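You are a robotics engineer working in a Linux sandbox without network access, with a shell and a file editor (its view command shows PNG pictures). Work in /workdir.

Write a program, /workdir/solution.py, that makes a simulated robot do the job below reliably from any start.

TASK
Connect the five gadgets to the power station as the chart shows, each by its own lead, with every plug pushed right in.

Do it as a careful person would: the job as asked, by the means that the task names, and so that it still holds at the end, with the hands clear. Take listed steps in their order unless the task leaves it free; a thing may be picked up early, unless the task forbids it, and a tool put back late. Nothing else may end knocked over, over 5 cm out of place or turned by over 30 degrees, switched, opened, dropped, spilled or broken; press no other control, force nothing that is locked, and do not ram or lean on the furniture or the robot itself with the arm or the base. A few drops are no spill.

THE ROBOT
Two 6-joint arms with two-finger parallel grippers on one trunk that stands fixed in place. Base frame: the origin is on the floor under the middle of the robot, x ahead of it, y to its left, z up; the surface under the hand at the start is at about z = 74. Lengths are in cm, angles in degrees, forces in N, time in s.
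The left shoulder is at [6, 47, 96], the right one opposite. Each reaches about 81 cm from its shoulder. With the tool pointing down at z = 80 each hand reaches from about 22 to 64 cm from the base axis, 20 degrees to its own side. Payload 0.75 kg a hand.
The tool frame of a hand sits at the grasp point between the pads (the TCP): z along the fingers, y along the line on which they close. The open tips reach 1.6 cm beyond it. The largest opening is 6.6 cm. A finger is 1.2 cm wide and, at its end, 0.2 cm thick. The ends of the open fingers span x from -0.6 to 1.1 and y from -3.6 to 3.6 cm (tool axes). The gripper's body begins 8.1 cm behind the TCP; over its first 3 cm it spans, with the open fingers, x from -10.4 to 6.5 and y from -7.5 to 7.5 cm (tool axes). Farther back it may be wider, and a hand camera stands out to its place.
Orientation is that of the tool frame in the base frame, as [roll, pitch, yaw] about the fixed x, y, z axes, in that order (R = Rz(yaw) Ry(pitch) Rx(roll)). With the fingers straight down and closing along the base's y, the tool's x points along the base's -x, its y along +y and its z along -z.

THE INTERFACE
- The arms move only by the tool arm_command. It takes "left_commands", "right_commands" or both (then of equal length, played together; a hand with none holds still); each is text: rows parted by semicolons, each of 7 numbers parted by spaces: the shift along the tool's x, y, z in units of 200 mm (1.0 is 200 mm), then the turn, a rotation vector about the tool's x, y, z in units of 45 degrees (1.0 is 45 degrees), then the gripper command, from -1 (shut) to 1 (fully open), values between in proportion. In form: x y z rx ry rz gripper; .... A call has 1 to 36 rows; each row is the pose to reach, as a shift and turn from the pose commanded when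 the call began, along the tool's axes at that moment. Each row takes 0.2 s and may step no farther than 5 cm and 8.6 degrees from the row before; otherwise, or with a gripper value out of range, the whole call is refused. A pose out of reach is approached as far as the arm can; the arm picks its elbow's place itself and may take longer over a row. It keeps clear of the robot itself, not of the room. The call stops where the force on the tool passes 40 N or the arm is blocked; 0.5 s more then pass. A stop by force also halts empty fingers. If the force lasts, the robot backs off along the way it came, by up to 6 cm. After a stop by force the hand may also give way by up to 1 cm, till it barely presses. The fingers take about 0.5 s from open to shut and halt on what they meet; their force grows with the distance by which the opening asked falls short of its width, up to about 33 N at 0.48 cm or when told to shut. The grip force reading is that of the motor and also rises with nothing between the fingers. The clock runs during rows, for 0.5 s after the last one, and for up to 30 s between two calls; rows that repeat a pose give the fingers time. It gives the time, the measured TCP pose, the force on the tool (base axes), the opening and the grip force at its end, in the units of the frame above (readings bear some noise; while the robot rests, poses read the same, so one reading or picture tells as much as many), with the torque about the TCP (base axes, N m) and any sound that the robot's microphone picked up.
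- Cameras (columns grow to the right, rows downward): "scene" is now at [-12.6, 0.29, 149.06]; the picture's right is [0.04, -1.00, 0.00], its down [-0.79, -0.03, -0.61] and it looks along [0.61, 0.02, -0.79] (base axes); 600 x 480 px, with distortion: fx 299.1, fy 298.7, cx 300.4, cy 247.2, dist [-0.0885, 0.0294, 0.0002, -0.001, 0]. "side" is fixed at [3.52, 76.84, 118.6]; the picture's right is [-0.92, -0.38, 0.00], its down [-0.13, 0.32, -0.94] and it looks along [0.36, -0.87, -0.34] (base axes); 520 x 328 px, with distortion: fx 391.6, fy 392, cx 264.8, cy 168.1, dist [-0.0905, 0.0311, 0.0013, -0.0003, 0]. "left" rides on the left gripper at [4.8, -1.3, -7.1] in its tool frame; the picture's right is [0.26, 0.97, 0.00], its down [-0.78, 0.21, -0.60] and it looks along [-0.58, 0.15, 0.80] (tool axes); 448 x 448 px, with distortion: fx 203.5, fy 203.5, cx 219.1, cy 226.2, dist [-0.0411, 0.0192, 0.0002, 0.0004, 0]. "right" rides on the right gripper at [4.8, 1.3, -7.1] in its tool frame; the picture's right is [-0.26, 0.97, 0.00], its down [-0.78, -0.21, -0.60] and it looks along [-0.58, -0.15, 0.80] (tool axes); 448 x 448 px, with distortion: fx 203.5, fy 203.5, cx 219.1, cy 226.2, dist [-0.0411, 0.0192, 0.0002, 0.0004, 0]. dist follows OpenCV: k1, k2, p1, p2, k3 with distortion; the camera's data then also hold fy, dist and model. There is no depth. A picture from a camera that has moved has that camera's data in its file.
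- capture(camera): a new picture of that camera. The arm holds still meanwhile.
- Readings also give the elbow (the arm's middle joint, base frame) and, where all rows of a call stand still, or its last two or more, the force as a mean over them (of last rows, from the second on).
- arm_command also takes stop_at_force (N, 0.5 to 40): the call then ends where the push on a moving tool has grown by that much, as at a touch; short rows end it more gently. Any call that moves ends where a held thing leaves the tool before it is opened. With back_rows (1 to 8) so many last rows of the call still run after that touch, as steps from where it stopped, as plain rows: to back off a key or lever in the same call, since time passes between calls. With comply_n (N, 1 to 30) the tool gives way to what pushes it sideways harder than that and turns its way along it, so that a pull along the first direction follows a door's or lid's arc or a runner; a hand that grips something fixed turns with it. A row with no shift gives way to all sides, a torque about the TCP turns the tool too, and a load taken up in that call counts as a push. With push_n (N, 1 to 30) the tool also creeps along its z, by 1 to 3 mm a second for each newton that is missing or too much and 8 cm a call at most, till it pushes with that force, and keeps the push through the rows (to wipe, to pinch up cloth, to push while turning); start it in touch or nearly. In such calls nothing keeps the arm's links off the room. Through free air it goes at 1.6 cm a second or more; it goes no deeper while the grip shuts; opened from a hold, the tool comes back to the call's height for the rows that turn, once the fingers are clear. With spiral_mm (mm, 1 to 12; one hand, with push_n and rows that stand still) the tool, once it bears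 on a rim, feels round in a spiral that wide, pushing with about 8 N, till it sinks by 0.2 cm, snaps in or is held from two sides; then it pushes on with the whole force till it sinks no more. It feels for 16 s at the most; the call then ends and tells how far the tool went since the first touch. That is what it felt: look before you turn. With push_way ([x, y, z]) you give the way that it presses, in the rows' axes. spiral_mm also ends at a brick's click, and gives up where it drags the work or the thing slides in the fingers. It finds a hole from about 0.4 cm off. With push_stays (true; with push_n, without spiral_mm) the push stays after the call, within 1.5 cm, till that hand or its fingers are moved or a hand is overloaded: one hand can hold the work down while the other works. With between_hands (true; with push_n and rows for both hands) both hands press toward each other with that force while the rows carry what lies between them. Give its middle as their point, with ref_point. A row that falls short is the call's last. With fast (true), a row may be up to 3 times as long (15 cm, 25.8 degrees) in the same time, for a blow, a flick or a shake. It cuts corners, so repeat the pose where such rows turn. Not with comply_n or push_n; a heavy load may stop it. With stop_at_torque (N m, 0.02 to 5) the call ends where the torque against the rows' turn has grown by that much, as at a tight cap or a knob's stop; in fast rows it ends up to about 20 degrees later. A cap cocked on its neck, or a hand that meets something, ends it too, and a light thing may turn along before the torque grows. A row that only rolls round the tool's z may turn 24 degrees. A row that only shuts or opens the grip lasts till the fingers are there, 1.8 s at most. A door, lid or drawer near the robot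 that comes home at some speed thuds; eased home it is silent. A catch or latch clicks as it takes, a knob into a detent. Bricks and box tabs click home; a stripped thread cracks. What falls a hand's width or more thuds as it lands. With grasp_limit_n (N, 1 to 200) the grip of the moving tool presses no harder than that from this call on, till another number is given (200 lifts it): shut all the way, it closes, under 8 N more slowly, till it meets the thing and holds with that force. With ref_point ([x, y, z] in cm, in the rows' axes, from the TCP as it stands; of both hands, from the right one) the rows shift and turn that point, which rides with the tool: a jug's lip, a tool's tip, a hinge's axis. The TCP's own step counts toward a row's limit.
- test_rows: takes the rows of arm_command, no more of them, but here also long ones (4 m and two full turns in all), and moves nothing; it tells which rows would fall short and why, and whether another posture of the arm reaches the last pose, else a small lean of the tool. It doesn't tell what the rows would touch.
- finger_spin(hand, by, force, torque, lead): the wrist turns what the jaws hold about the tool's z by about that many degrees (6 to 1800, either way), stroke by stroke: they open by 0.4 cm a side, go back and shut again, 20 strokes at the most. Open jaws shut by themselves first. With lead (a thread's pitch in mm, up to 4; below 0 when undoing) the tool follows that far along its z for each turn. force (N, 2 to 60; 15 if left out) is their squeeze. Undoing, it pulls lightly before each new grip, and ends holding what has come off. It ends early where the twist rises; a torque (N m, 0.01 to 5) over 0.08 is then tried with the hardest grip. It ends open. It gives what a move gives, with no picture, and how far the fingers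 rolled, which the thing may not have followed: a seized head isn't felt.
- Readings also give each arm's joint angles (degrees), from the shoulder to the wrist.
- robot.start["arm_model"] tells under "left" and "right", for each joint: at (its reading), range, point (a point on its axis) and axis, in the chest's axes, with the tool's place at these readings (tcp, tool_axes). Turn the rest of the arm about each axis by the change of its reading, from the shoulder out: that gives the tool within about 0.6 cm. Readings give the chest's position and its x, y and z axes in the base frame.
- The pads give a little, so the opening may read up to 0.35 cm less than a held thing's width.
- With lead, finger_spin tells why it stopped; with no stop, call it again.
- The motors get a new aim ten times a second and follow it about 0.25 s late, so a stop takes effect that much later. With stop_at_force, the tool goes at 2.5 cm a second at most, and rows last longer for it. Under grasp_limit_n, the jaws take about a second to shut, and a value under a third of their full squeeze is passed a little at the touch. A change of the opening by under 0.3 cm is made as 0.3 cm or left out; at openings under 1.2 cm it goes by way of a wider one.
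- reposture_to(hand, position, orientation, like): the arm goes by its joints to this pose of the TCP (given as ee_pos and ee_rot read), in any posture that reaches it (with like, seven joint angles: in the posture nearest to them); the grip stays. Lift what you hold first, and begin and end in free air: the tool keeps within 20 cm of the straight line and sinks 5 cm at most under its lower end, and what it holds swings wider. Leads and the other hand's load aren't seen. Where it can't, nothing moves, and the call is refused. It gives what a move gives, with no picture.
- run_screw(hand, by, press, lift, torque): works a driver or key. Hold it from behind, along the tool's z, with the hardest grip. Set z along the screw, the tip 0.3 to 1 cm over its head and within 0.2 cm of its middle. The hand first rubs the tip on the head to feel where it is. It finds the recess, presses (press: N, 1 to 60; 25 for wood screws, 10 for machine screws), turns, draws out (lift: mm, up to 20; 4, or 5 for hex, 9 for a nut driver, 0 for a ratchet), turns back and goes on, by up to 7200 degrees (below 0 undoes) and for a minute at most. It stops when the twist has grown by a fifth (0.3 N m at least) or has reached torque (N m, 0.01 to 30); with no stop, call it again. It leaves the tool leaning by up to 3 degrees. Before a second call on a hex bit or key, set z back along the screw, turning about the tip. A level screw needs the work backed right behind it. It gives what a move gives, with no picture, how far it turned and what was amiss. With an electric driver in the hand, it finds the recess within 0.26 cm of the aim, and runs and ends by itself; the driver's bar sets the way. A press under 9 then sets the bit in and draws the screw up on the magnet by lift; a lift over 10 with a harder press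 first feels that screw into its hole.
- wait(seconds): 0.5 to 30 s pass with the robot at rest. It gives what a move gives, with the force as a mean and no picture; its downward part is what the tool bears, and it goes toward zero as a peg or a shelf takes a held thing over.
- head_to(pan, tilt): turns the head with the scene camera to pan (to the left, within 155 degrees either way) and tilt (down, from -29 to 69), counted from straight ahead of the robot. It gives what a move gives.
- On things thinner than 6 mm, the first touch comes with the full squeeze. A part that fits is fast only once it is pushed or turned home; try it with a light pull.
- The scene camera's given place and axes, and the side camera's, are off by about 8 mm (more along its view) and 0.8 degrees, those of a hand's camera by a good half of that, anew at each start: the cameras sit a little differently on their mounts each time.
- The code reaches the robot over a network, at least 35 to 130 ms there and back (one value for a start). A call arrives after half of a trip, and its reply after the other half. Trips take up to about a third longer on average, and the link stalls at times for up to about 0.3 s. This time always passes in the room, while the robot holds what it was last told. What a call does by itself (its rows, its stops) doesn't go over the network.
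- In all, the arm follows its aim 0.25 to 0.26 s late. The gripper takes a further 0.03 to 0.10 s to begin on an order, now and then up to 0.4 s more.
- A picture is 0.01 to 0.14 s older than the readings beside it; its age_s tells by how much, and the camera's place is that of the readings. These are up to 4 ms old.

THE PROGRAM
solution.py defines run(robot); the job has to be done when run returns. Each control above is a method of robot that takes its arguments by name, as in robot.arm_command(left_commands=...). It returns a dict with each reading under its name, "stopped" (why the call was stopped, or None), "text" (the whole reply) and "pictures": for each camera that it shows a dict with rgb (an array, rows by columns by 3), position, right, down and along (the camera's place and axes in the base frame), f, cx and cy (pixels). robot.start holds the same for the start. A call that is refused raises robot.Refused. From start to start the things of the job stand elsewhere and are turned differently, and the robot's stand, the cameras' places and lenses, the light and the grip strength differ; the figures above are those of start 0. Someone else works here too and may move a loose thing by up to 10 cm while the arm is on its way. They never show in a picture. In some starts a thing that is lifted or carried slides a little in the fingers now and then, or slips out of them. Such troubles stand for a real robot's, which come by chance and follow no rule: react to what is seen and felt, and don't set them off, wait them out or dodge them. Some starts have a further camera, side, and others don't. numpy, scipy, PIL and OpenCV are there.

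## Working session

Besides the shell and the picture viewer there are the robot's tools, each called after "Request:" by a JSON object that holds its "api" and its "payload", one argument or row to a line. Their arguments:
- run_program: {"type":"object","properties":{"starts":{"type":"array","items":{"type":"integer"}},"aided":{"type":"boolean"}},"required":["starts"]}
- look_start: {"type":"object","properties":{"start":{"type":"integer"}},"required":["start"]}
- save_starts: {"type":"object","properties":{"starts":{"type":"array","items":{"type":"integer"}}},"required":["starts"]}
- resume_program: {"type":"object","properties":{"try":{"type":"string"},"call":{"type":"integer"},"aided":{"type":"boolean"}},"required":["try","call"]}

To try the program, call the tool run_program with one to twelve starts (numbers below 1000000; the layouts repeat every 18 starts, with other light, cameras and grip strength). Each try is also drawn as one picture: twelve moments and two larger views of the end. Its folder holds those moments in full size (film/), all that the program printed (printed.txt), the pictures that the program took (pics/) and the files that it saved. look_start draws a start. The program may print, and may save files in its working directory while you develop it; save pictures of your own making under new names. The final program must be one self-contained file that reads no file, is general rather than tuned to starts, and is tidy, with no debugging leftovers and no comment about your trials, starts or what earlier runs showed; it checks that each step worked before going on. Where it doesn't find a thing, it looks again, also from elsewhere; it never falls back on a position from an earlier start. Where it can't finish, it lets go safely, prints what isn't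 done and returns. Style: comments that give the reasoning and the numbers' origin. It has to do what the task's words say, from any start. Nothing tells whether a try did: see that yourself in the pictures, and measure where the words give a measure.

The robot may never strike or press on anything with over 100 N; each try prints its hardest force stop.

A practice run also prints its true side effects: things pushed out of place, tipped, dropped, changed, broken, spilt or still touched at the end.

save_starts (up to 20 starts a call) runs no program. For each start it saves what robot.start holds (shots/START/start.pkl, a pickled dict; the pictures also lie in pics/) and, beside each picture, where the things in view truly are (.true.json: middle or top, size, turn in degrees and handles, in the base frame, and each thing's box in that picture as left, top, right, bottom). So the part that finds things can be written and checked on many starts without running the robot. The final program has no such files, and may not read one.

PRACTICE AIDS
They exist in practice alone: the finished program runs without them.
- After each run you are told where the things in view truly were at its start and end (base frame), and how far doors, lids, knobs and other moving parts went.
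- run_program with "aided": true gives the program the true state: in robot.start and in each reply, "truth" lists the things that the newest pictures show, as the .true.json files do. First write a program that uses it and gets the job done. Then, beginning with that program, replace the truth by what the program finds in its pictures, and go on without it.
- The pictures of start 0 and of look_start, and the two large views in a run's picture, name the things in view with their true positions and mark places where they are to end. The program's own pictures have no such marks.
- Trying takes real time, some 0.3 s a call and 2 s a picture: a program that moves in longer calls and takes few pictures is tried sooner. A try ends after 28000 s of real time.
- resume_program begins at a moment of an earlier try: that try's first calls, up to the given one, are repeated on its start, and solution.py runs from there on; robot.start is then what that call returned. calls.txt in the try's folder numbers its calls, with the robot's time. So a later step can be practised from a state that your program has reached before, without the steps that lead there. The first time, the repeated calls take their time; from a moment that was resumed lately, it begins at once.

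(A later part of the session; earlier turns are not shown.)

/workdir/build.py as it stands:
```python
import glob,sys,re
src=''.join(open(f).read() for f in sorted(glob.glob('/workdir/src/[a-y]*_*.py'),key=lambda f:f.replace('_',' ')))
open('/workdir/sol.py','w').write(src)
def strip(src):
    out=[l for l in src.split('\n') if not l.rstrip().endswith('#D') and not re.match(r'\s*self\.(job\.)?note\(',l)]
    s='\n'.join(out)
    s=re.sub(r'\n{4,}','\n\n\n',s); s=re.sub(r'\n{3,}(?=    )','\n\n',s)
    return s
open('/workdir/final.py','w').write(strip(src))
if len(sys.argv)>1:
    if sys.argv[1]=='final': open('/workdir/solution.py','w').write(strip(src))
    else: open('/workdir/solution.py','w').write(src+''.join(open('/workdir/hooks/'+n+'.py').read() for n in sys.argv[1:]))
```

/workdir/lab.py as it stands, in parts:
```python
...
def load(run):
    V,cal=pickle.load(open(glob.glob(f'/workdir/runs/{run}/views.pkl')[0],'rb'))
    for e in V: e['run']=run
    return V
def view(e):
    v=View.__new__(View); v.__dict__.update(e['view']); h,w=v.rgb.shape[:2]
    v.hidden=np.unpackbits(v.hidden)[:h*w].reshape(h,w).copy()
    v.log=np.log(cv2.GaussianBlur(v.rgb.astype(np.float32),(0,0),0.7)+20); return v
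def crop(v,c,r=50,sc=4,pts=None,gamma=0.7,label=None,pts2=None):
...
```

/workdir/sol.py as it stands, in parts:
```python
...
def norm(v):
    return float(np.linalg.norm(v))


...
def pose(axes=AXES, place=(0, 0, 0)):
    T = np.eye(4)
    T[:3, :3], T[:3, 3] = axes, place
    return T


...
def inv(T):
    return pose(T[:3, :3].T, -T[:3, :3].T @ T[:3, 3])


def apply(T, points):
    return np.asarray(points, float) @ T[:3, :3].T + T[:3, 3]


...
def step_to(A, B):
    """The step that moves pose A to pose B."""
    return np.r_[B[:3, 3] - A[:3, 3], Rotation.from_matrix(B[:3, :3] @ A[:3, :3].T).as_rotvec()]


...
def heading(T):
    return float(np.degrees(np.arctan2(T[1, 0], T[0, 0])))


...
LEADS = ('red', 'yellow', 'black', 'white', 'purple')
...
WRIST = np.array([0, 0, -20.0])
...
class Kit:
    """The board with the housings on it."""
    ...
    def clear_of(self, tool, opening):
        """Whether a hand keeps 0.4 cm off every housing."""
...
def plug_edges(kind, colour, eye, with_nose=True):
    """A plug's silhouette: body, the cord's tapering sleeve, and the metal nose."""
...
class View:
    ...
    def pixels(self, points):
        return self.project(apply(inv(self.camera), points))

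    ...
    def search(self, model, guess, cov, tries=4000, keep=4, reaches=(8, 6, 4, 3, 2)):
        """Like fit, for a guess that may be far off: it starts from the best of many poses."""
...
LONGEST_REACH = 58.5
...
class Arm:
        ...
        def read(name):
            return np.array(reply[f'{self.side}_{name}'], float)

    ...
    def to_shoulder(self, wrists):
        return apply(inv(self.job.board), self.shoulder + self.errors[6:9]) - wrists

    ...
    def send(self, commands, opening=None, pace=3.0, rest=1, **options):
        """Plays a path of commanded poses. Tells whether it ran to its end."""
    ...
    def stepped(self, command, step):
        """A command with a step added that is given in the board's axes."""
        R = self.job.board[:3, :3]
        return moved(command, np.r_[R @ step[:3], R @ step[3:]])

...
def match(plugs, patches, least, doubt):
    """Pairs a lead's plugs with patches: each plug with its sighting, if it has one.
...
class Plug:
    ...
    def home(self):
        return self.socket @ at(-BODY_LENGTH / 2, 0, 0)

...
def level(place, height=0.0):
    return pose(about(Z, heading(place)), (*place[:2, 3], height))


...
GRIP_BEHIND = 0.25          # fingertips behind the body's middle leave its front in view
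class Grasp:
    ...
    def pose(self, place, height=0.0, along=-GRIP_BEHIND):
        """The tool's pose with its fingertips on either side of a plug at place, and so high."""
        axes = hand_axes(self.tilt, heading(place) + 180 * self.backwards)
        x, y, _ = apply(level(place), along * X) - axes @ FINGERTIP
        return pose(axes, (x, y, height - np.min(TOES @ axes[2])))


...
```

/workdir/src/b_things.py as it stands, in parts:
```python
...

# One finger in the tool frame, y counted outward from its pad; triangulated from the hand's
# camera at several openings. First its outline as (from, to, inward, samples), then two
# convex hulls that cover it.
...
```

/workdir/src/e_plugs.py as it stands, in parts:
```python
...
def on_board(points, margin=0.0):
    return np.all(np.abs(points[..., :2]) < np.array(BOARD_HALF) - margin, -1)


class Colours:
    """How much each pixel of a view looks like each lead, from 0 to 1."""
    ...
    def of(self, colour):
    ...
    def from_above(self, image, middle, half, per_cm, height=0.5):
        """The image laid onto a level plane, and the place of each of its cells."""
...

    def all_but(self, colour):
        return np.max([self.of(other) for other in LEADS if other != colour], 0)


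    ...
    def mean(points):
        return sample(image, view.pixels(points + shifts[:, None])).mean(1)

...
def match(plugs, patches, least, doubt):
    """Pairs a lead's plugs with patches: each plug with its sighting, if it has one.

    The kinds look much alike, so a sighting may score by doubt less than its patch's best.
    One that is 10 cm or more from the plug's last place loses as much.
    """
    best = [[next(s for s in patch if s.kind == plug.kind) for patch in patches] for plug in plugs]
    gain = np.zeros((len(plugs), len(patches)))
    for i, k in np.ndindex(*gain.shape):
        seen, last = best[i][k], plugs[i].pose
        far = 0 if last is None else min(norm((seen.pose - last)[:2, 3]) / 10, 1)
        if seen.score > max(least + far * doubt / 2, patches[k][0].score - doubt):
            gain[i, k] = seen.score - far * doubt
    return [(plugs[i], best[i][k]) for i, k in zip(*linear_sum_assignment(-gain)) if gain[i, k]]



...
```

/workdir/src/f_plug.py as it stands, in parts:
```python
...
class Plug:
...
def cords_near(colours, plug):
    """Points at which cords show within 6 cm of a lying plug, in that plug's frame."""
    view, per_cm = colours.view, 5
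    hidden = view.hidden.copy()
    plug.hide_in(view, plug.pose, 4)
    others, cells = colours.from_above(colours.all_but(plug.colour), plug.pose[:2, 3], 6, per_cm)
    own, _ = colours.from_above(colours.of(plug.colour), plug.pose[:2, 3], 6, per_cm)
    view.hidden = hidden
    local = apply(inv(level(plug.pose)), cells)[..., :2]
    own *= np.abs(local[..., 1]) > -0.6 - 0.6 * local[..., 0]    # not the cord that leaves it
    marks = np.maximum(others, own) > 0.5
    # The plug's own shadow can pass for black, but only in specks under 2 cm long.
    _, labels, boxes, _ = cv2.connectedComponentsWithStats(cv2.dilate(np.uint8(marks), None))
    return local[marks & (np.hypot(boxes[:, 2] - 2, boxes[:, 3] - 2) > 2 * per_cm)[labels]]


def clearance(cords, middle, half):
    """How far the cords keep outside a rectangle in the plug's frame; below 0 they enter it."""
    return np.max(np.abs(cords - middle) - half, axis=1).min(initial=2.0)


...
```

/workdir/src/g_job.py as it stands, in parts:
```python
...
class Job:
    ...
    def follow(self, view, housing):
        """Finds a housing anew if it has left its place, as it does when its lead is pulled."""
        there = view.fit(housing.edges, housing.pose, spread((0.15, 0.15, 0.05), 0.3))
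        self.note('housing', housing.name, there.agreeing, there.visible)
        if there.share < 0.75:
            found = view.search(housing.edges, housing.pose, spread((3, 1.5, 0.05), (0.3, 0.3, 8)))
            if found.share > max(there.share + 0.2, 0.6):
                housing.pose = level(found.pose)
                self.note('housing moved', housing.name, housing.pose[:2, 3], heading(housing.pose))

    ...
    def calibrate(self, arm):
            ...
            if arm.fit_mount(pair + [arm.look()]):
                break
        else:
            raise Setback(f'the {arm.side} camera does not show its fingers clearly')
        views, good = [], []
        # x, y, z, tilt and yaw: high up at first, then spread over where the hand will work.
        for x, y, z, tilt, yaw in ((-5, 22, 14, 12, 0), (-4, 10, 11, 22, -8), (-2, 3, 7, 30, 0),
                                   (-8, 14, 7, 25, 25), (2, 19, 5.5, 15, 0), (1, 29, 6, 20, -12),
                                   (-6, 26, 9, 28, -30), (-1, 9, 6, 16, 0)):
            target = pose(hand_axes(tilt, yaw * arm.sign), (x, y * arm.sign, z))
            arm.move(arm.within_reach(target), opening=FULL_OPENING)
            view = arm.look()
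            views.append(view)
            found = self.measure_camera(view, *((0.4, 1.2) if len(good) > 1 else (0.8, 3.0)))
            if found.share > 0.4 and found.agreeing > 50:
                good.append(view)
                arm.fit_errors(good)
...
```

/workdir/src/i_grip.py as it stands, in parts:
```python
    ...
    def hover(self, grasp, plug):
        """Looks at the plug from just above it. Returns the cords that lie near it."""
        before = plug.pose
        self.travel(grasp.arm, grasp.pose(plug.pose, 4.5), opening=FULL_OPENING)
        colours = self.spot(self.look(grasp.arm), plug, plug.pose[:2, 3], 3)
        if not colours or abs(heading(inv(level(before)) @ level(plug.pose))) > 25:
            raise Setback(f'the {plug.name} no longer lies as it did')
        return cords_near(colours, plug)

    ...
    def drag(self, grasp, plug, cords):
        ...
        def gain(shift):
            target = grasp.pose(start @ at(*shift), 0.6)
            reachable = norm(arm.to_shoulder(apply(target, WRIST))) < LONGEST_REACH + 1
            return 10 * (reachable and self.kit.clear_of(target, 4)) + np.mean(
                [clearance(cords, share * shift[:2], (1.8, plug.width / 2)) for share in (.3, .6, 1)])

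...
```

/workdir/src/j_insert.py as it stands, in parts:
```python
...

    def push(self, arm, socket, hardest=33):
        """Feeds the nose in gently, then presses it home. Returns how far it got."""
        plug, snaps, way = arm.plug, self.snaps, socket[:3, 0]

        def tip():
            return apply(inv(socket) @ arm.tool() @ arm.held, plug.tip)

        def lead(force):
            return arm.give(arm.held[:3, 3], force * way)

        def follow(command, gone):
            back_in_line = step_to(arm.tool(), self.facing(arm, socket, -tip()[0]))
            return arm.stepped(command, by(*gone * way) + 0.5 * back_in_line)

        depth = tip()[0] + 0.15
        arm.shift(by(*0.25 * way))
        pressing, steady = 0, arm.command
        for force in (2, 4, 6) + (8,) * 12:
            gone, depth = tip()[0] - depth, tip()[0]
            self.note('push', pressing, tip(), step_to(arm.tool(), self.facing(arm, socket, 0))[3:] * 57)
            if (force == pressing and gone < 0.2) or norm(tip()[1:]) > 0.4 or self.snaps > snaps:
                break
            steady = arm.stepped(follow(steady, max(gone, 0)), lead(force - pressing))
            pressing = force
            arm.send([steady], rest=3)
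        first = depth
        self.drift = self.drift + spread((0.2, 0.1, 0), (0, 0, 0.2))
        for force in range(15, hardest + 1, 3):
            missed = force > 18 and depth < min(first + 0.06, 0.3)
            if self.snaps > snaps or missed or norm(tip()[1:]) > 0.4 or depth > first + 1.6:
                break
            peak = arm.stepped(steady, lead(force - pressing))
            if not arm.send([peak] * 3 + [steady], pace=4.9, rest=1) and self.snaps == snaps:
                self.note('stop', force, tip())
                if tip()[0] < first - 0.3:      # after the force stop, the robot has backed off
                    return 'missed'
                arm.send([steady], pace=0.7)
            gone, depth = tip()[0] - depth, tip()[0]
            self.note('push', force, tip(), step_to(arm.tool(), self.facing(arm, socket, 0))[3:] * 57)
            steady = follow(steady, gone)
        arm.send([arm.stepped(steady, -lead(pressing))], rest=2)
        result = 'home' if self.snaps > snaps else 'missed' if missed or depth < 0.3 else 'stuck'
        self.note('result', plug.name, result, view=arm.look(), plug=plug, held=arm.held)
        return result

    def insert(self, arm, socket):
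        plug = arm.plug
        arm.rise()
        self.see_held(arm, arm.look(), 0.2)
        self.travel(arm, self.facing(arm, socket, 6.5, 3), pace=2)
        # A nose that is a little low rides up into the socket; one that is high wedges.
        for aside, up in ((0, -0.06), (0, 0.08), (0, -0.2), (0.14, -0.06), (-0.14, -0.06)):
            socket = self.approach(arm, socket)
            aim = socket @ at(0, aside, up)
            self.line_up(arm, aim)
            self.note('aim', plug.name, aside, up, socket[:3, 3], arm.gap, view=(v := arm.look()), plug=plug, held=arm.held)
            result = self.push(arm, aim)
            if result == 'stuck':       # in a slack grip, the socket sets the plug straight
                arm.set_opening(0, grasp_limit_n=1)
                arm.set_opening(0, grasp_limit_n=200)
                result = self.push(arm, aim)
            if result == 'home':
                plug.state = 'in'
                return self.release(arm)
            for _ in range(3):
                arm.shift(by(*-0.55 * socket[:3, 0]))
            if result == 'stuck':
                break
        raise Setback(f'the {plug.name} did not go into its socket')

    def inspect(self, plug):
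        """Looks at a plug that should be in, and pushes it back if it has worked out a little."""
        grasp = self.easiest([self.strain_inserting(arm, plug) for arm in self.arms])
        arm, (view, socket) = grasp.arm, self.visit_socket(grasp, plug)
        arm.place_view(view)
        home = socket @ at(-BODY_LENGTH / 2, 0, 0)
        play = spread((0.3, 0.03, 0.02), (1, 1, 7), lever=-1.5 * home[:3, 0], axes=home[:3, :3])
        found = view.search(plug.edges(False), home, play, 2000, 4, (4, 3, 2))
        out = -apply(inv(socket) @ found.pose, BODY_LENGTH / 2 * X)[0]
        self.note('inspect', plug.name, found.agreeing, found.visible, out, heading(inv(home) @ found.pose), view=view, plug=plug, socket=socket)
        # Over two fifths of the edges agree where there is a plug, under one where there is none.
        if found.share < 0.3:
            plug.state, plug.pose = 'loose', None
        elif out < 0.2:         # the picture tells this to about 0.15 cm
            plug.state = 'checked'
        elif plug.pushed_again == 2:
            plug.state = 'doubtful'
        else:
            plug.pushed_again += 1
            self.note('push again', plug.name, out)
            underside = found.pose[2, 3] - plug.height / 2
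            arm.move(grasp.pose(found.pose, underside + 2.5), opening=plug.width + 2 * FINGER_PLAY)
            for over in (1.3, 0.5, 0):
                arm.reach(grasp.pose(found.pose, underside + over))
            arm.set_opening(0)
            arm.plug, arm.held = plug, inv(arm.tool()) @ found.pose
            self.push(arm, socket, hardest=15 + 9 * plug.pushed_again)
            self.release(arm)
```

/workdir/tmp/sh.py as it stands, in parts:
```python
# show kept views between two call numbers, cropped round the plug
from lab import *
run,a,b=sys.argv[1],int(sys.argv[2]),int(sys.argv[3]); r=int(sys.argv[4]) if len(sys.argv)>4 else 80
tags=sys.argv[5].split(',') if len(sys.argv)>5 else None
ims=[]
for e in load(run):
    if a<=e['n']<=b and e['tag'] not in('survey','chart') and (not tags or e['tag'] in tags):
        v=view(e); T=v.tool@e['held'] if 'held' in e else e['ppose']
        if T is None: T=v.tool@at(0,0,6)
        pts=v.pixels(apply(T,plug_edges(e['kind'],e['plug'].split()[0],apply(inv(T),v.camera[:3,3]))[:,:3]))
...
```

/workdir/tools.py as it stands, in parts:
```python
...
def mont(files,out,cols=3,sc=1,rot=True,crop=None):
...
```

```bash
cd /workdir && awk -F'[][]' '($2>=228 && $2<=272)' runs/033_start1800/log.txt | grep -vE "housing [a-z ]+ [0-9]+ [0-9]+$|patch|nudge" | cut -c1-120 | head -60; echo; awk -F'[][]' '($2>=618 && $2<=740)' runs/033_start1812/log.txt | grep -E "floor|grip|aim|result|socket|direct" | cut -c1-120
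```

```text
[228] socket 47 57 [-0.02 -0.03  0.01  0.01 -0.16 -0.06] [0.03 0.02 0.02]
[228] held 26 32 36 1.21 [-0.   -0.01  0.    0.02 -0.1  -0.04] err [ 0.22 -0.02 -0.14] -1.1
[234] aim red wide plug 0 -0.06 [ 7.93 10.57  3.05] 1.58 err [ 0.21 -0.02 -0.13] -1.1
[235] push 0 [ 0.17 -0.12 -0.03] [-0.01  0.06  0.17]
[236] push 2 [ 0.19 -0.13 -0.03] [ 0.09  0.07 -0.01]
[237] push 4 [ 0.29 -0.1  -0.04] [ 0.09  0.07 -0.11]
[238] push 6 [ 0.3  -0.11 -0.04] [ 0.08  0.07 -0.01]
[239] push 8 [ 0.3  -0.11 -0.05] [ 0.09 -0.04 -0.01]
[240] push 15 [ 0.31 -0.1  -0.06] [ 0.07 -0.24  0.28]
[241] push 18 [ 0.31 -0.09 -0.05] [ 0.18 -0.23 -0.09]
[242] push 21 [ 0.34 -0.1  -0.04] [ 0.19 -0.02 -0.39]
[243] STOP stopped in row 4 (left hand): the force on the tool passed its limit at 40 N (the readings are from after the
[243] stop 24 [ 0.34 -0.13  0.01]
[244] push 24 [ 0.37 -0.14  0.02] [0.07 0.06 0.08]
[245] push 27 [ 0.39 -0.11 -0.11] [0.07 0.35 0.11]
[246] STOP stopped in row 3 (left hand): the force on the tool passed its limit at 40 N (the readings are from after the
[246] stop 30 [ 0.46 -0.09 -0.01]
[247] push 30 [ 0.48 -0.1  -0.02] [0.05 0.25 0.49]
[248] STOP stopped in row 3 (left hand): the force on the tool passed its limit at 40 N (the readings are from after the
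[248] stop 33 [1.5  0.13 0.55]
[249] push 33 [1.3  0.15 0.49] [ 0.2   1.08 -0.37]
[251] result red wide plug stuck err [ 1.01  0.02 -0.27] 16.3
[254] push 0 [ 0.8   0.07 -0.31] [-0.8  -1.25 -0.02]
[255] push 2 [ 1.16  0.06 -0.2 ] [-0.55 -0.54  0.06]
[256] push 4 [ 1.22  0.05 -0.22] [-0.35 -0.53 -0.09]
[257] push 6 [ 1.23 -0.   -0.23] [-0.15 -0.52 -0.13]
[258] push 8 [ 1.23 -0.05 -0.24] [ 0.05 -0.51 -0.28]
[259] push 15 [ 1.24 -0.09 -0.28] [ 0.14 -0.31 -0.24]
[260] push 18 [ 1.26 -0.09 -0.3 ] [ 0.14 -0.32 -0.14]
[261] push 21 [ 1.27 -0.11 -0.35] [ 0.22 -0.22  0.09]
[262] push 24 [ 1.29 -0.08 -0.29] [-0.17  0.15  0.31]
[263] push 27 [ 1.32  0.01 -0.31] [-0.08 -0.04  0.32]
[264] push 30 [ 1.67  0.05 -0.02] [ 0.01  0.28 -0.26]
[265] push 33 [2.65 0.28 0.48] [0.19 1.07 0.19]
[267] result red wide plug stuck err [ 1.33 -0.02 -0.5 ] 45.0
[270] Setback the red wide plug did not go into its socket

[619] direct white small plug left 17 0.48
[621] socket 66 74 [-0.1   0.01 -0.03 -0.04  0.23  0.33] [0.02 0.01 0.02]
[625] floor [-2.5  -0.01] -0.23 -0.2
[637] grip 0.12 0.08 0.07 1.26 1.2
[643] socket 18 29 [ 0.08  0.01 -0.14  0.15 -0.2   0.46] [0.06 0.02 0.02]
[645] socket 16 23 [ 0.06  0.   -0.16  0.18  0.05  0.43] [0.05 0.02 0.03]
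[647] socket 13 21 [ 0.04  0.01 -0.15  0.22  0.09  0.4 ] [0.05 0.02 0.03]
[653] aim white small plug 0 -0.06 [14.39 20.06  1.97] 1.2 err [ 0.17  0.03 -0.29] -1.0
[662] result white small plug missed err [ 0.19  0.05 -0.33] -5.0
[668] socket 19 29 [ 0.2  -0.01 -0.16  0.08 -0.07  0.39] [0.06 0.02 0.03]
[670] socket 15 24 [ 0.16 -0.   -0.14  0.15 -0.05  0.35] [0.05 0.02 0.03]
[672] socket 15 19 [ 0.11  0.03 -0.12  0.24 -0.04  0.36] [0.05 0.02 0.03]
[678] aim white small plug 0 0.08 [14.46 20.08  1.97] 1.2 err [ 0.23  0.1  -0.36] -6.1
[687] result white small plug missed err [ 0.23  0.09 -0.35] -6.1
[693] socket 22 29 [ 0.16 -0.02 -0.14  0.14 -0.26  0.59] [0.06 0.02 0.03]
[695] socket 19 24 [ 0.11 -0.01 -0.11  0.2  -0.23  0.46] [0.05 0.02 0.02]
[697] socket 17 22 [ 0.08 -0.   -0.1   0.22 -0.19  0.44] [0.04 0.02 0.02]
[704] aim white small plug 0 -0.2 [14.43 20.05  1.97] 1.2 err [ 0.24  0.07 -0.35] -3.0
[713] result white small plug missed err [ 0.25  0.07 -0.39] -6.0
[719] socket 24 29 [ 0.17  0.03 -0.13  0.16 -0.28  0.54] [0.05 0.02 0.02]
[721] socket 19 24 [ 0.13  0.04 -0.1   0.15 -0.25  0.49] [0.04 0.02 0.02]
[723] socket 14 18 [ 0.1   0.06 -0.1   0.22 -0.21  0.48] [0.04 0.02 0.02]
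[729] aim white small plug 0.14 -0.06 [14.45 20.11  1.97] 1.2 err [ 0.27  0.1  -0.34] -1.9
[740] result white small plug home err [ 0.25  0.04 -0.37] -1.9
```

```bash
cd /workdir && cat > tmp/pushstat.py <<'EOF'
import re,glob,numpy as np,sys,collections
R=collections.defaultdict(list); bad=[]
for d in sorted(sum((glob.glob(f'runs/{p}*') for p in sys.argv[1:]),[])):
    P=[];fresh=False
    for l in open(d+'/log.txt'):
        if re.match(r'\[\d+\] aim',l): P=[];fresh=True
        m=re.match(r'\[\d+\] push (\d+) \[(.*?)\]',l)
        if m: P.append((int(m[1]),*map(float,m[2].split())))
        m=re.match(r'\[(\d+)\] result (\w+) (\w+) plug (\w+)',l)
        if m and fresh:
            fresh=False
            kind='wide' if m[3]=='wide' else 'barrel' if m[2] in('red','black') else 'flat'
            first=[p[1] for p in P if p[0]<=8][-1]; hard=[(p[0],round(p[1]-first,2)) for p in P if p[0]>8]
            if m[4]=='home': R[kind].append((first,hard,d[5:8]+d[14:],m[1]))
            else: bad.append((kind,m[4],first,hard,d[5:8]+d[14:],m[1]))
for k,v in R.items():
    print(k,len(v),'first pct',np.percentile([x[0] for x in v],[0,2,10,50,90,100]).round(2),'snap force',sorted(collections.Counter(x[1][-1][0] if x[1] else 8 for x in v).items()))
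    for x in sorted(v)[:6]: print('   ',*x)
for b in bad: print(*b)
EOF
python3 tmp/pushstat.py 030 031 033
```

```text
barrel 60 first pct [0.39 0.41 0.53 0.68 0.81 0.99] snap force [(15, 21), (18, 29), (21, 9), (30, 1)]
    0.39 [(15, 0.19), (18, 0.34), (21, 0.73)] 03020 165
    0.4 [(15, 0.17), (18, 0.57)] 0331811 542
    0.46 [(15, 0.11), (18, 0.52)] 0331807 168
    0.49 [(15, 0.06), (18, 0.48)] 0331807 366
    0.52 [(15, 0.14), (18, 0.23), (21, 0.6)] 03014 375
    0.52 [(15, 0.15), (18, 0.57)] 03310095 446
wide 149 first pct [-0.05  0.09  0.17  0.35  0.57  0.84] snap force [(15, 1), (18, 89), (21, 50), (24, 6), (27, 2), (30, 1)]
    -0.05 [(15, 0.16), (18, 0.27), (21, 0.28), (24, 0.96)] 03310095 498
    0.0 [(15, 0.33), (18, 0.81)] 03011 517
    0.06 [(15, 0.12), (18, 0.59)] 0331811 392
    0.09 [(15, 0.07), (18, 0.45), (21, 0.65)] 0316055 498
    0.09 [(15, 0.37), (18, 0.67)] 0331812 266
    0.1 [(15, 0.29), (18, 0.66), (21, 0.88)] 0311008 312
flat 89 first pct [0.2  0.25 0.32 0.43 0.59 1.02] snap force [(15, 18), (18, 60), (21, 9), (27, 1), (33, 1)]
    0.2 [(15, 0.25), (18, 0.58)] 03030 645
    0.22 [(15, 0.13), (18, 0.48)] 0333009 815
    0.26 [(15, 0.21), (18, 0.54)] 03310095 727
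    0.29 [(15, 0.05), (18, 0.22), (21, 0.58)] 0331812 740
    0.3 [(15, 0.01), (18, 0.03), (21, 0.05), (24, 0.17), (27, 0.78)] 0333009 763
    0.3 [(15, 0.01), (18, 0.04), (21, 0.06), (24, 0.21), (27, 0.24), (30, 0.91), (33, 1.85)] 0331800 683
wide missed 0.2 [(15, 0.01), (18, 0.05)] 0311008 513
wide stuck 0.82 [(15, 0.03), (18, 0.06), (21, 0.08), (24, 0.11), (27, 0.16), (30, 0.18), (33, 0.2)] 0313009 671
flat stuck 0.52 [(15, 0.0), (18, 0.01), (21, 0.03), (24, 0.04), (27, 0.07), (30, 0.31), (33, 0.88)] 0315045 767
wide stuck 0.3 [(15, 0.01), (18, 0.01), (21, 0.04), (24, 0.07), (27, 0.09), (30, 0.18), (33, 1.0)] 0331800 251
barrel missed -0.06 [(15, 0.02), (18, 0.02)] 0331811 448
barrel stuck -0.13 [(15, 0.48), (18, 1.22)] 0331811 481
flat missed 0.13 [(15, 0.01), (18, 0.01)] 0331812 662
flat missed 0.12 [(15, 0.0), (18, 0.01)] 0331812 687
flat missed 0.19 [(15, 0.04), (18, 0.05)] 0331812 713
wide missed -0.0 [(15, 0.02), (18, 0.01)] 0333009 608
```

```bash
cd /workdir && grep -E "^\[(246|249|264|267)\] patch" runs/033_start1811/log.txt | cut -c1-150; ./py tmp/sh.py 033_start1811 246 270 130 spot
```

```text
[246] patch [('barrel', 0.94), ('wide', 0.78), ('wide', 0.53)] [-2.94 13.65  0.58] 7.25
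[246] patch [('wide', 0.83), ('barrel', 0.65), ('wide', 0.61)] [-0.04 16.48  0.4 ] 0.91
[249] patch [('barrel', 0.79), ('wide', 0.69), ('wide', 0.53)] [-3.26 13.57  0.58] 5.92
[249] patch [('barrel', 0.64), ('wide', 0.58), ('wide', 0.48)] [-0.73 16.34  0.59] -0.99
[264] patch [('barrel', 0.95), ('wide', 0.81), ('wide', 0.54)] [-2.93 13.64  0.58] 7.2
[264] patch [('wide', 0.81), ('barrel', 0.63), ('wide', 0.54)] [-0.09 16.56  0.42] 0.06
[267] patch [('barrel', 0.82), ('wide', 0.7), ('wide', 0.51)] [-3.24 13.56  0.58] 5.32
[267] patch [('wide', 0.63), ('barrel', 0.59), ('wide', 0.42)] [-0.27 16.44  0.43] 2.03
```

View /workdir/tmp/b.png

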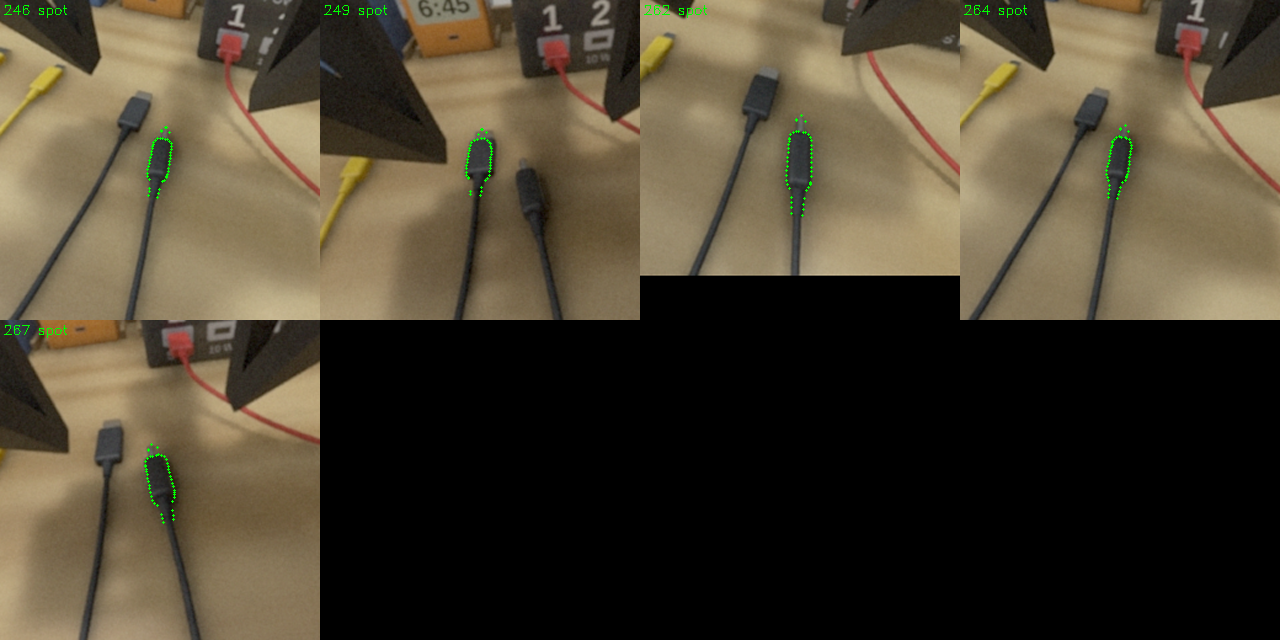

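```bash
cd /workdir && cat > tmp/ed.py <<'EOF'
def sub(f,a,b):
    s=open('/workdir/src/'+f).read(); assert s.count(a)==1,(f,a,s.count(a)); open('/workdir/src/'+f,'w').write(s.replace(a,b))
EOF
python3 - <<'EOF'
import sys; sys.path.insert(0,'tmp')
from ed import sub
sub('e_plugs.py',"""    One that is 10 cm or more from the plug's last place loses as much.
""","""    One that is 10 cm or more from the plug's last place loses as much. Only the score above
    least counts, so that two poor pairs do not outweigh a good one.
""")
sub('e_plugs.py',"gain[i, k] = seen.score - far * doubt","gain[i, k] = max(seen.score - least - far * doubt, 0.01)")
sub('g_job.py',"""(-6, 26, 9, 28, -30), (-1, 9, 6, 16, 0)):""","""(-6, 26, 9, 28, -30), (-1, 9, 6, 16, 0), (-4, -6, 6, 15, 0),
                                   (-2, -15, 7, 25, 0)):""")
sub('g_job.py',"""            if found.share > max(there.share + 0.2, 0.6):
""","""            # From here a pixel is 0.3 cm; shifts under 1 cm are left to the hands' cameras.
            far = norm(step_to(housing.pose, found.pose) * (1, 1, 0, 0, 0, 8)) > 1
            if far and found.share > max(there.share + 0.2, 0.6):
""")
sub('i_grip.py',"""        if not colours or abs(heading(inv(level(before)) @ level(plug.pose))) > 25:
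""","""        change = inv(level(before)) @ level(plug.pose)
        if not colours or norm(change[:2, 3]) > 1.5 or abs(heading(change)) > 25:
""")
sub('j_insert.py','''    def push(self, arm, socket, hardest=33):
        """Feeds the nose in gently, then presses it home. Returns how far it got."""
''','''    def push(self, arm, socket, hardest=33):
        """Feeds the nose in with up to 8 N, then presses it home in ever harder pulses.

        Returns 'home', 'missed' (the nose is on the rim), 'stuck' (it is partly in) or
        'wrenched' (the plug has turned in the fingers).
        """
''')
sub('j_insert.py','''        for force in range(15, hardest + 1, 3):
            missed = force > 18 and depth < min(first + 0.06, 0.3)
            if self.snaps > snaps or missed or norm(tip()[1:]) > 0.4 or depth > first + 1.6:
                break
''','''        for force in range(15, hardest + 1, 3):
            # A nose that has found its socket goes on by 0.2 cm or more between 8 and 18 N.
            # One on the rim does not, and more force would only shove the board.
            missed = not seated and (first < EASY_DEPTH[plug.kind] - 0.5
                                     or (force > 18 and depth < first + 0.1))
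            if self.snaps > snaps or missed or wrenched():
                break
''')
sub('j_insert.py','''        def lead(force):''','''        def wrenched():
            return norm(tip()[1:]) > 0.4 or tip()[0] > plug.nose[0] + 1

        def lead(force):''')
sub('j_insert.py','''or norm(tip()[1:]) > 0.4 or self.snaps > snaps:''','''or wrenched() or self.snaps > snaps:''')
sub('j_insert.py','''        arm.send([arm.stepped(steady, -lead(pressing))], rest=2)
        result = 'home' if self.snaps > snaps else 'missed' if missed or depth < 0.3 else 'stuck'
''','''        result = 'wrenched' if wrenched() else 'missed' if missed or depth < 0.3 else 'stuck'
        arm.send([arm.stepped(steady, -lead(pressing))], rest=2)
        result = 'home' if self.snaps > snaps else result
''')
sub('j_insert.py','''def push(self, arm, socket, hardest=33):''','''def push(self, arm, socket, hardest=33, seated=False):''')
sub('j_insert.py','''                result = self.push(arm, aim)
            if result == 'home':''','''                result = self.push(arm, aim, seated=True)
            if result == 'home':''')
sub('j_insert.py','''            if result == 'stuck':
                break
''','''            if result != 'missed':
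                break
''')
sub('j_insert.py','''hardest=15 + 9 * plug.pushed_again)''','''hardest=15 + 9 * plug.pushed_again, seated=True)''')
sub('b_things.py','''
# One finger in the tool frame''','''EASY_DEPTH = {'wide': 0.35, 'flat': 0.43, 'barrel': 0.68}      # how far 8 N push a nose in

# One finger in the tool frame''')
EOF
sed -i 's/\bseated\b/begun/g' src/j_insert.py; sed -n '/def push/,/def inspect/p' src/j_insert.py | head -5; python3 - <<'EOF'
import re,glob,numpy as np
exec(open('tmp/pushstat.py').read().split("for k,v in R.items")[0].replace("sys.argv[1:]","['030','031','033']"))
for k,v in R.items():
    for x in v:
        h=dict(x[1])
        if 21 in h and h[18]<0.2: print(k,*x)
EOF
```

```text
    def push(self, arm, socket, hardest=33, begun=False):
        """Feeds the nose in with up to 8 N, then presses it home in ever harder pulses.

        Returns 'home', 'missed' (the nose is on the rim), 'stuck' (it is partly in) or
        'wrenched' (the plug has turned in the fingers).
barrel 0.62 [(15, 0.06), (18, 0.15), (21, 0.52)] 03110095 466
barrel 0.59 [(15, 0.15), (18, 0.17), (21, 0.54)] 0314036 197
barrel 0.7 [(15, 0.12), (18, 0.16), (21, 0.52)] 0318073 167
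barrel 0.75 [(15, 0.07), (18, 0.12), (21, 0.51)] 0331801 203
barrel 0.56 [(15, 0.11), (18, 0.18), (21, 0.23), (24, 0.25), (27, 0.52), (30, 0.78)] 0331801 417
barrel 0.65 [(15, 0.09), (18, 0.16), (21, 0.52)] 0331812 436
wide 0.2 [(15, 0.17), (18, 0.19), (21, 0.59)] 03010 516
wide 0.5 [(15, 0.14), (18, 0.18), (21, 0.58)] 03011 237
wide 0.32 [(15, 0.11), (18, 0.16), (21, 0.58)] 03015 547
wide 0.57 [(15, 0.08), (18, 0.13), (21, 0.54)] 03020 238
wide 0.25 [(15, 0.03), (18, 0.13), (21, 0.64)] 03110095 519
wide 0.33 [(15, 0.11), (18, 0.18), (21, 0.59)] 0312017 464
wide 0.34 [(15, 0.11), (18, 0.16), (21, 0.64)] 0313009 446
wide 0.28 [(15, 0.11), (18, 0.18), (21, 0.53)] 0315045 338
wide 0.53 [(15, 0.08), (18, 0.13), (21, 0.52)] 0316055 221
wide 0.6 [(15, 0.06), (18, 0.09), (21, 0.15), (24, 0.2), (27, 0.56)] 0316055 653
wide 0.65 [(15, 0.07), (18, 0.09), (21, 0.51)] 0319084 281
wide 0.18 [(15, 0.12), (18, 0.17), (21, 0.59)] 03310095 603
wide 0.36 [(15, 0.08), (18, 0.08), (21, 0.08), (24, 0.04), (27, 0.55)] 0331801 358
wide 0.35 [(15, 0.09), (18, 0.17), (21, 0.27), (24, 0.3), (27, 0.51), (30, 0.78)] 0331802 246
wide 0.55 [(15, 0.07), (18, 0.11), (21, 0.53)] 0331804 342
wide 0.46 [(15, 0.13), (18, 0.19), (21, 0.69)] 0331812 141
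wide 0.49 [(15, 0.14), (18, 0.17), (21, 0.61)] 0333009 142
wide 0.23 [(15, 0.09), (18, 0.15), (21, 0.41), (24, 0.63)] 0335045 581
flat 0.38 [(15, 0.09), (18, 0.12), (21, 0.48)] 0315045 594
flat 0.3 [(15, 0.01), (18, 0.04), (21, 0.06), (24, 0.21), (27, 0.24), (30, 0.91), (33, 1.85)] 0331800 683
flat 0.39 [(15, 0.14), (18, 0.18), (21, 0.5)] 0331802 511
flat 0.3 [(15, 0.01), (18, 0.03), (21, 0.05), (24, 0.17), (27, 0.78)] 0333009 763
```

```bash
cd /workdir && python3 - <<'EOF'
import sys; sys.path.insert(0,'tmp')
from ed import sub
sub('j_insert.py','goes on by 0.2 cm or more between','goes on by 0.08 cm or more between')
sub('j_insert.py','depth < first + 0.1))','depth < first + 0.07))')
EOF
python3 build.py; grep -E "cords|drag" runs/033_start10095/log.txt runs/033_start1816/log.txt | grep -v " 2.0$" | cut -c15-110; ./py - <<'EOF'
from lab import *
ims=[]
for run,ns in (('033_start10095',(265,330)),('033_start1816',(605,690))):
    E=[e for e in load(run) if ns[0]<=e['n']<=ns[1] and e['tag']=='spot']
    log=open(f'runs/{run}/log.txt').read()
    for e in E:
        if f"[{e['n']}] cords" in log:
            v=view(e); T=e['ppose']
            pts=v.pixels(apply(T,plug_edges(e['kind'],e['plug'].split()[0],apply(inv(T),v.camera[:3,3]))[:,:3]))
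            ims.append(crop(v,v.pixels(T[:3,3]),110,320/220,pts[::3],label=f"{e['n']}"))
mont(ims[:8],'tmp/b.png',4,1,rot=False)
EOF
```

```text
10095/log.txt:[275] cords black small plug -0.62
10095/log.txt:[275] drag black small plug -2 [-3.29  1.2   0.  ]
10095/log.txt:[293] cords black small plug -0.42
10095/log.txt:[293] drag black small plug 0.5 [-3.29  1.2   0.  ]
10095/log.txt:[311] cords black small plug -0.61
10095/log.txt:[311] drag black small plug -2 [-3.29  1.2   0.  ]
10095/log.txt:[329] cords black small plug 1.76
1816/log.txt:[296] cords black small plug 1.32
1816/log.txt:[381] cords black small plug 1.35
1816/log.txt:[616] cords white small plug -0.48
1816/log.txt:[616] drag white small plug 0.5 [ 1.75 -3.03  0.  ]
1816/log.txt:[651] cords white small plug -0.49
1816/log.txt:[651] drag white small plug -2 [ 0.61 -3.45  0.  ]
1816/log.txt:[678] cords white small plug 0.43
```

View /workdir/tmp/b.png

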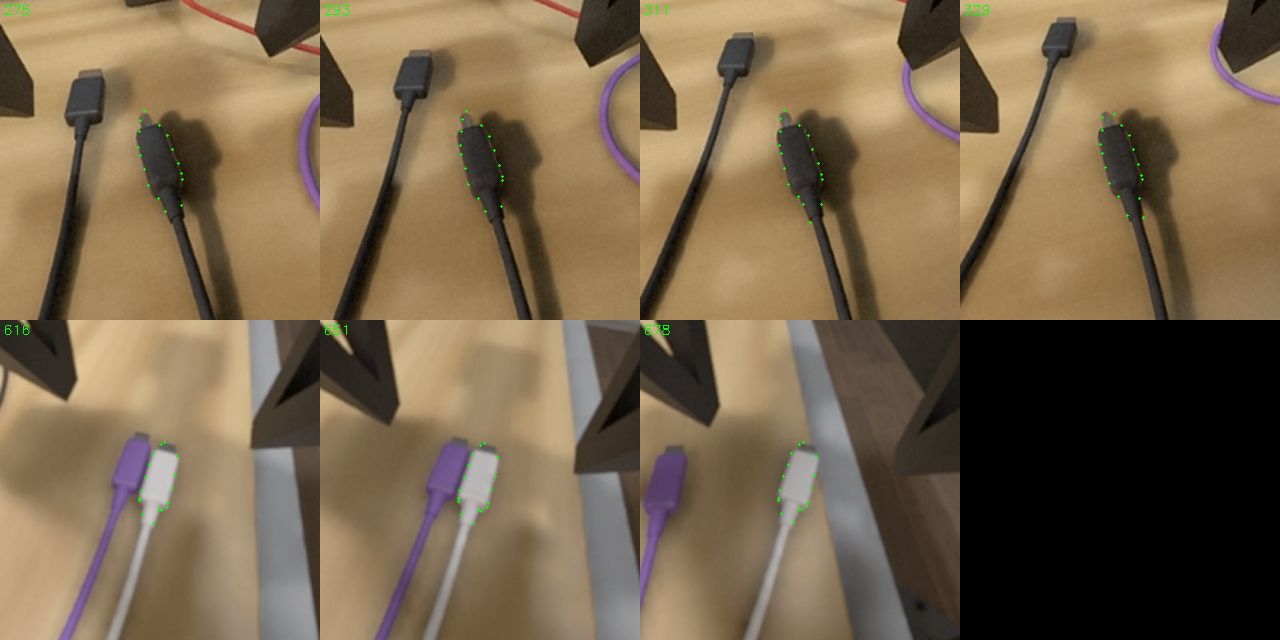

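```bash
cd /workdir && python3 - <<'EOF'
import sys; sys.path.insert(0,'tmp')
from ed import sub
sub('e_plugs.py','''    def all_but(self, colour):
        return np.max([self.of(other) for other in LEADS if other != colour], 0)
''','''    def cords(self, colours):
        """Like of, for several leads. Hard shadows can be as dark as black, but keep the wood's hue."""
        return np.max([self.of(colour) for colour in colours], 0) * (np.abs(self.hue).max(2) > 0.15)
''')
sub('f_plug.py','''    others, cells = colours.from_above(colours.all_but(plug.colour), plug.pose[:2, 3], 6, per_cm)
    own, _ = colours.from_above(colours.of(plug.colour), plug.pose[:2, 3], 6, per_cm)
''','''    (others, cells), (own, _) = (colours.from_above(colours.cords(leads), plug.pose[:2, 3], 6, per_cm)
                                 for leads in (set(LEADS) - {plug.colour}, [plug.colour]))
''')
sub('i_grip.py','''            reachable = norm(arm.to_shoulder(apply(target, WRIST))) < LONGEST_REACH + 1
            return 10 * (reachable and self.kit.clear_of(target, 4)) + np.mean(
''','''            possible = (norm(arm.to_shoulder(apply(target, WRIST))) < LONGEST_REACH + 1
                        and self.kit.clear_of(target, 4) and on_board(apply(start, shift), 2.5))
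            return 10 * possible + np.mean(
''')
EOF
python3 build.py; cat > tmp/cordtest.py <<'EOF'
from lab import *
import re
from multiprocessing import Pool
def go(run):
    log=open(f'runs/{run}/log.txt').read(); out=[]; kit=Kit(); H={h.name:h for h in kit.housings}
    for e in load(run):
        m=e['tag']=='spot' and re.search(rf"\[{e['n']}\] cords .* plug (\S+)",log)
        if m:
            v=view(e); c=e['plug'].split()[0]
            p=Plug(c,next(h for h in kit.housings if h.kind==e['kind'])); p.pose=e['ppose']
            new=clearance(cords_near(Colours(v,kit),p),(-GRIP_BEHIND,0),p.finger_room)
            out.append((run,e['n'],e['plug'],float(m[1]),round(float(new),2)))
    return out
if __name__=='__main__':
    R=sum(Pool(8).map(go,[d[5:] for d in sorted(glob.glob('runs/03[013]*'))]),[])
    print(len(R))
    for r in R:
        if abs(r[3]-r[4])>0.1 or r[4]<0.3: print(*r)
EOF
./py tmp/cordtest.py
```

```text
528
030_start11 251 black small plug 0.72 0.91
030_start14 600 white small plug 0.05 0.05
030_start14 696 purple small plug -0.19 -0.19
030_start15 275 black small plug 1.12 1.31
030_start17 272 black small plug 0.87 1.01
030_start17 585 white small plug -0.02 -0.02
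030_start30 275 black small plug 1.32 1.49
031_start2017 274 black small plug 1.04 1.24
031_start2017 355 black small plug -0.06 -0.06
031_start5045 864 white small plug 0.24 0.24
031_start5045 896 white small plug -0.12 -0.12
031_start7064 246 black small plug 1.26 1.45
031_start9084 240 red wide plug 0.35 0.64
031_start9084 291 black small plug 1.19 1.35
033_start10095 275 black small plug -0.62 1.12
033_start10095 293 black small plug -0.42 1.33
033_start10095 311 black small plug -0.61 1.44
033_start1802 601 white small plug 0.66 0.85
033_start1812 276 black small plug 0.28 0.28
033_start1816 616 white small plug -0.48 -0.48
033_start1816 651 white small plug -0.49 -0.49
033_start3009 282 black small plug 0.19 0.19
033_start5045 237 red wide plug 0.64 0.78
```

```bash
cd /workdir && python3 build.py rec main && rm -rf tmp/src_034 && cp -r src tmp/src_034 && python3 tmp/names.py sol.py | tail -4; python3 -c "print([(s,s%18) for s in (3611,3602,3612,3605,3615,3609,3600,3601,3606,3614)])"
```

```text
unused globals {'run'}
attrs never read set()
self.* never set {'checkpoint'}
long lines [837, 1788]
[(3611, 11), (3602, 2), (3612, 12), (3605, 5), (3615, 15), (3609, 9), (3600, 0), (3601, 1), (3606, 6), (3614, 14)]
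```

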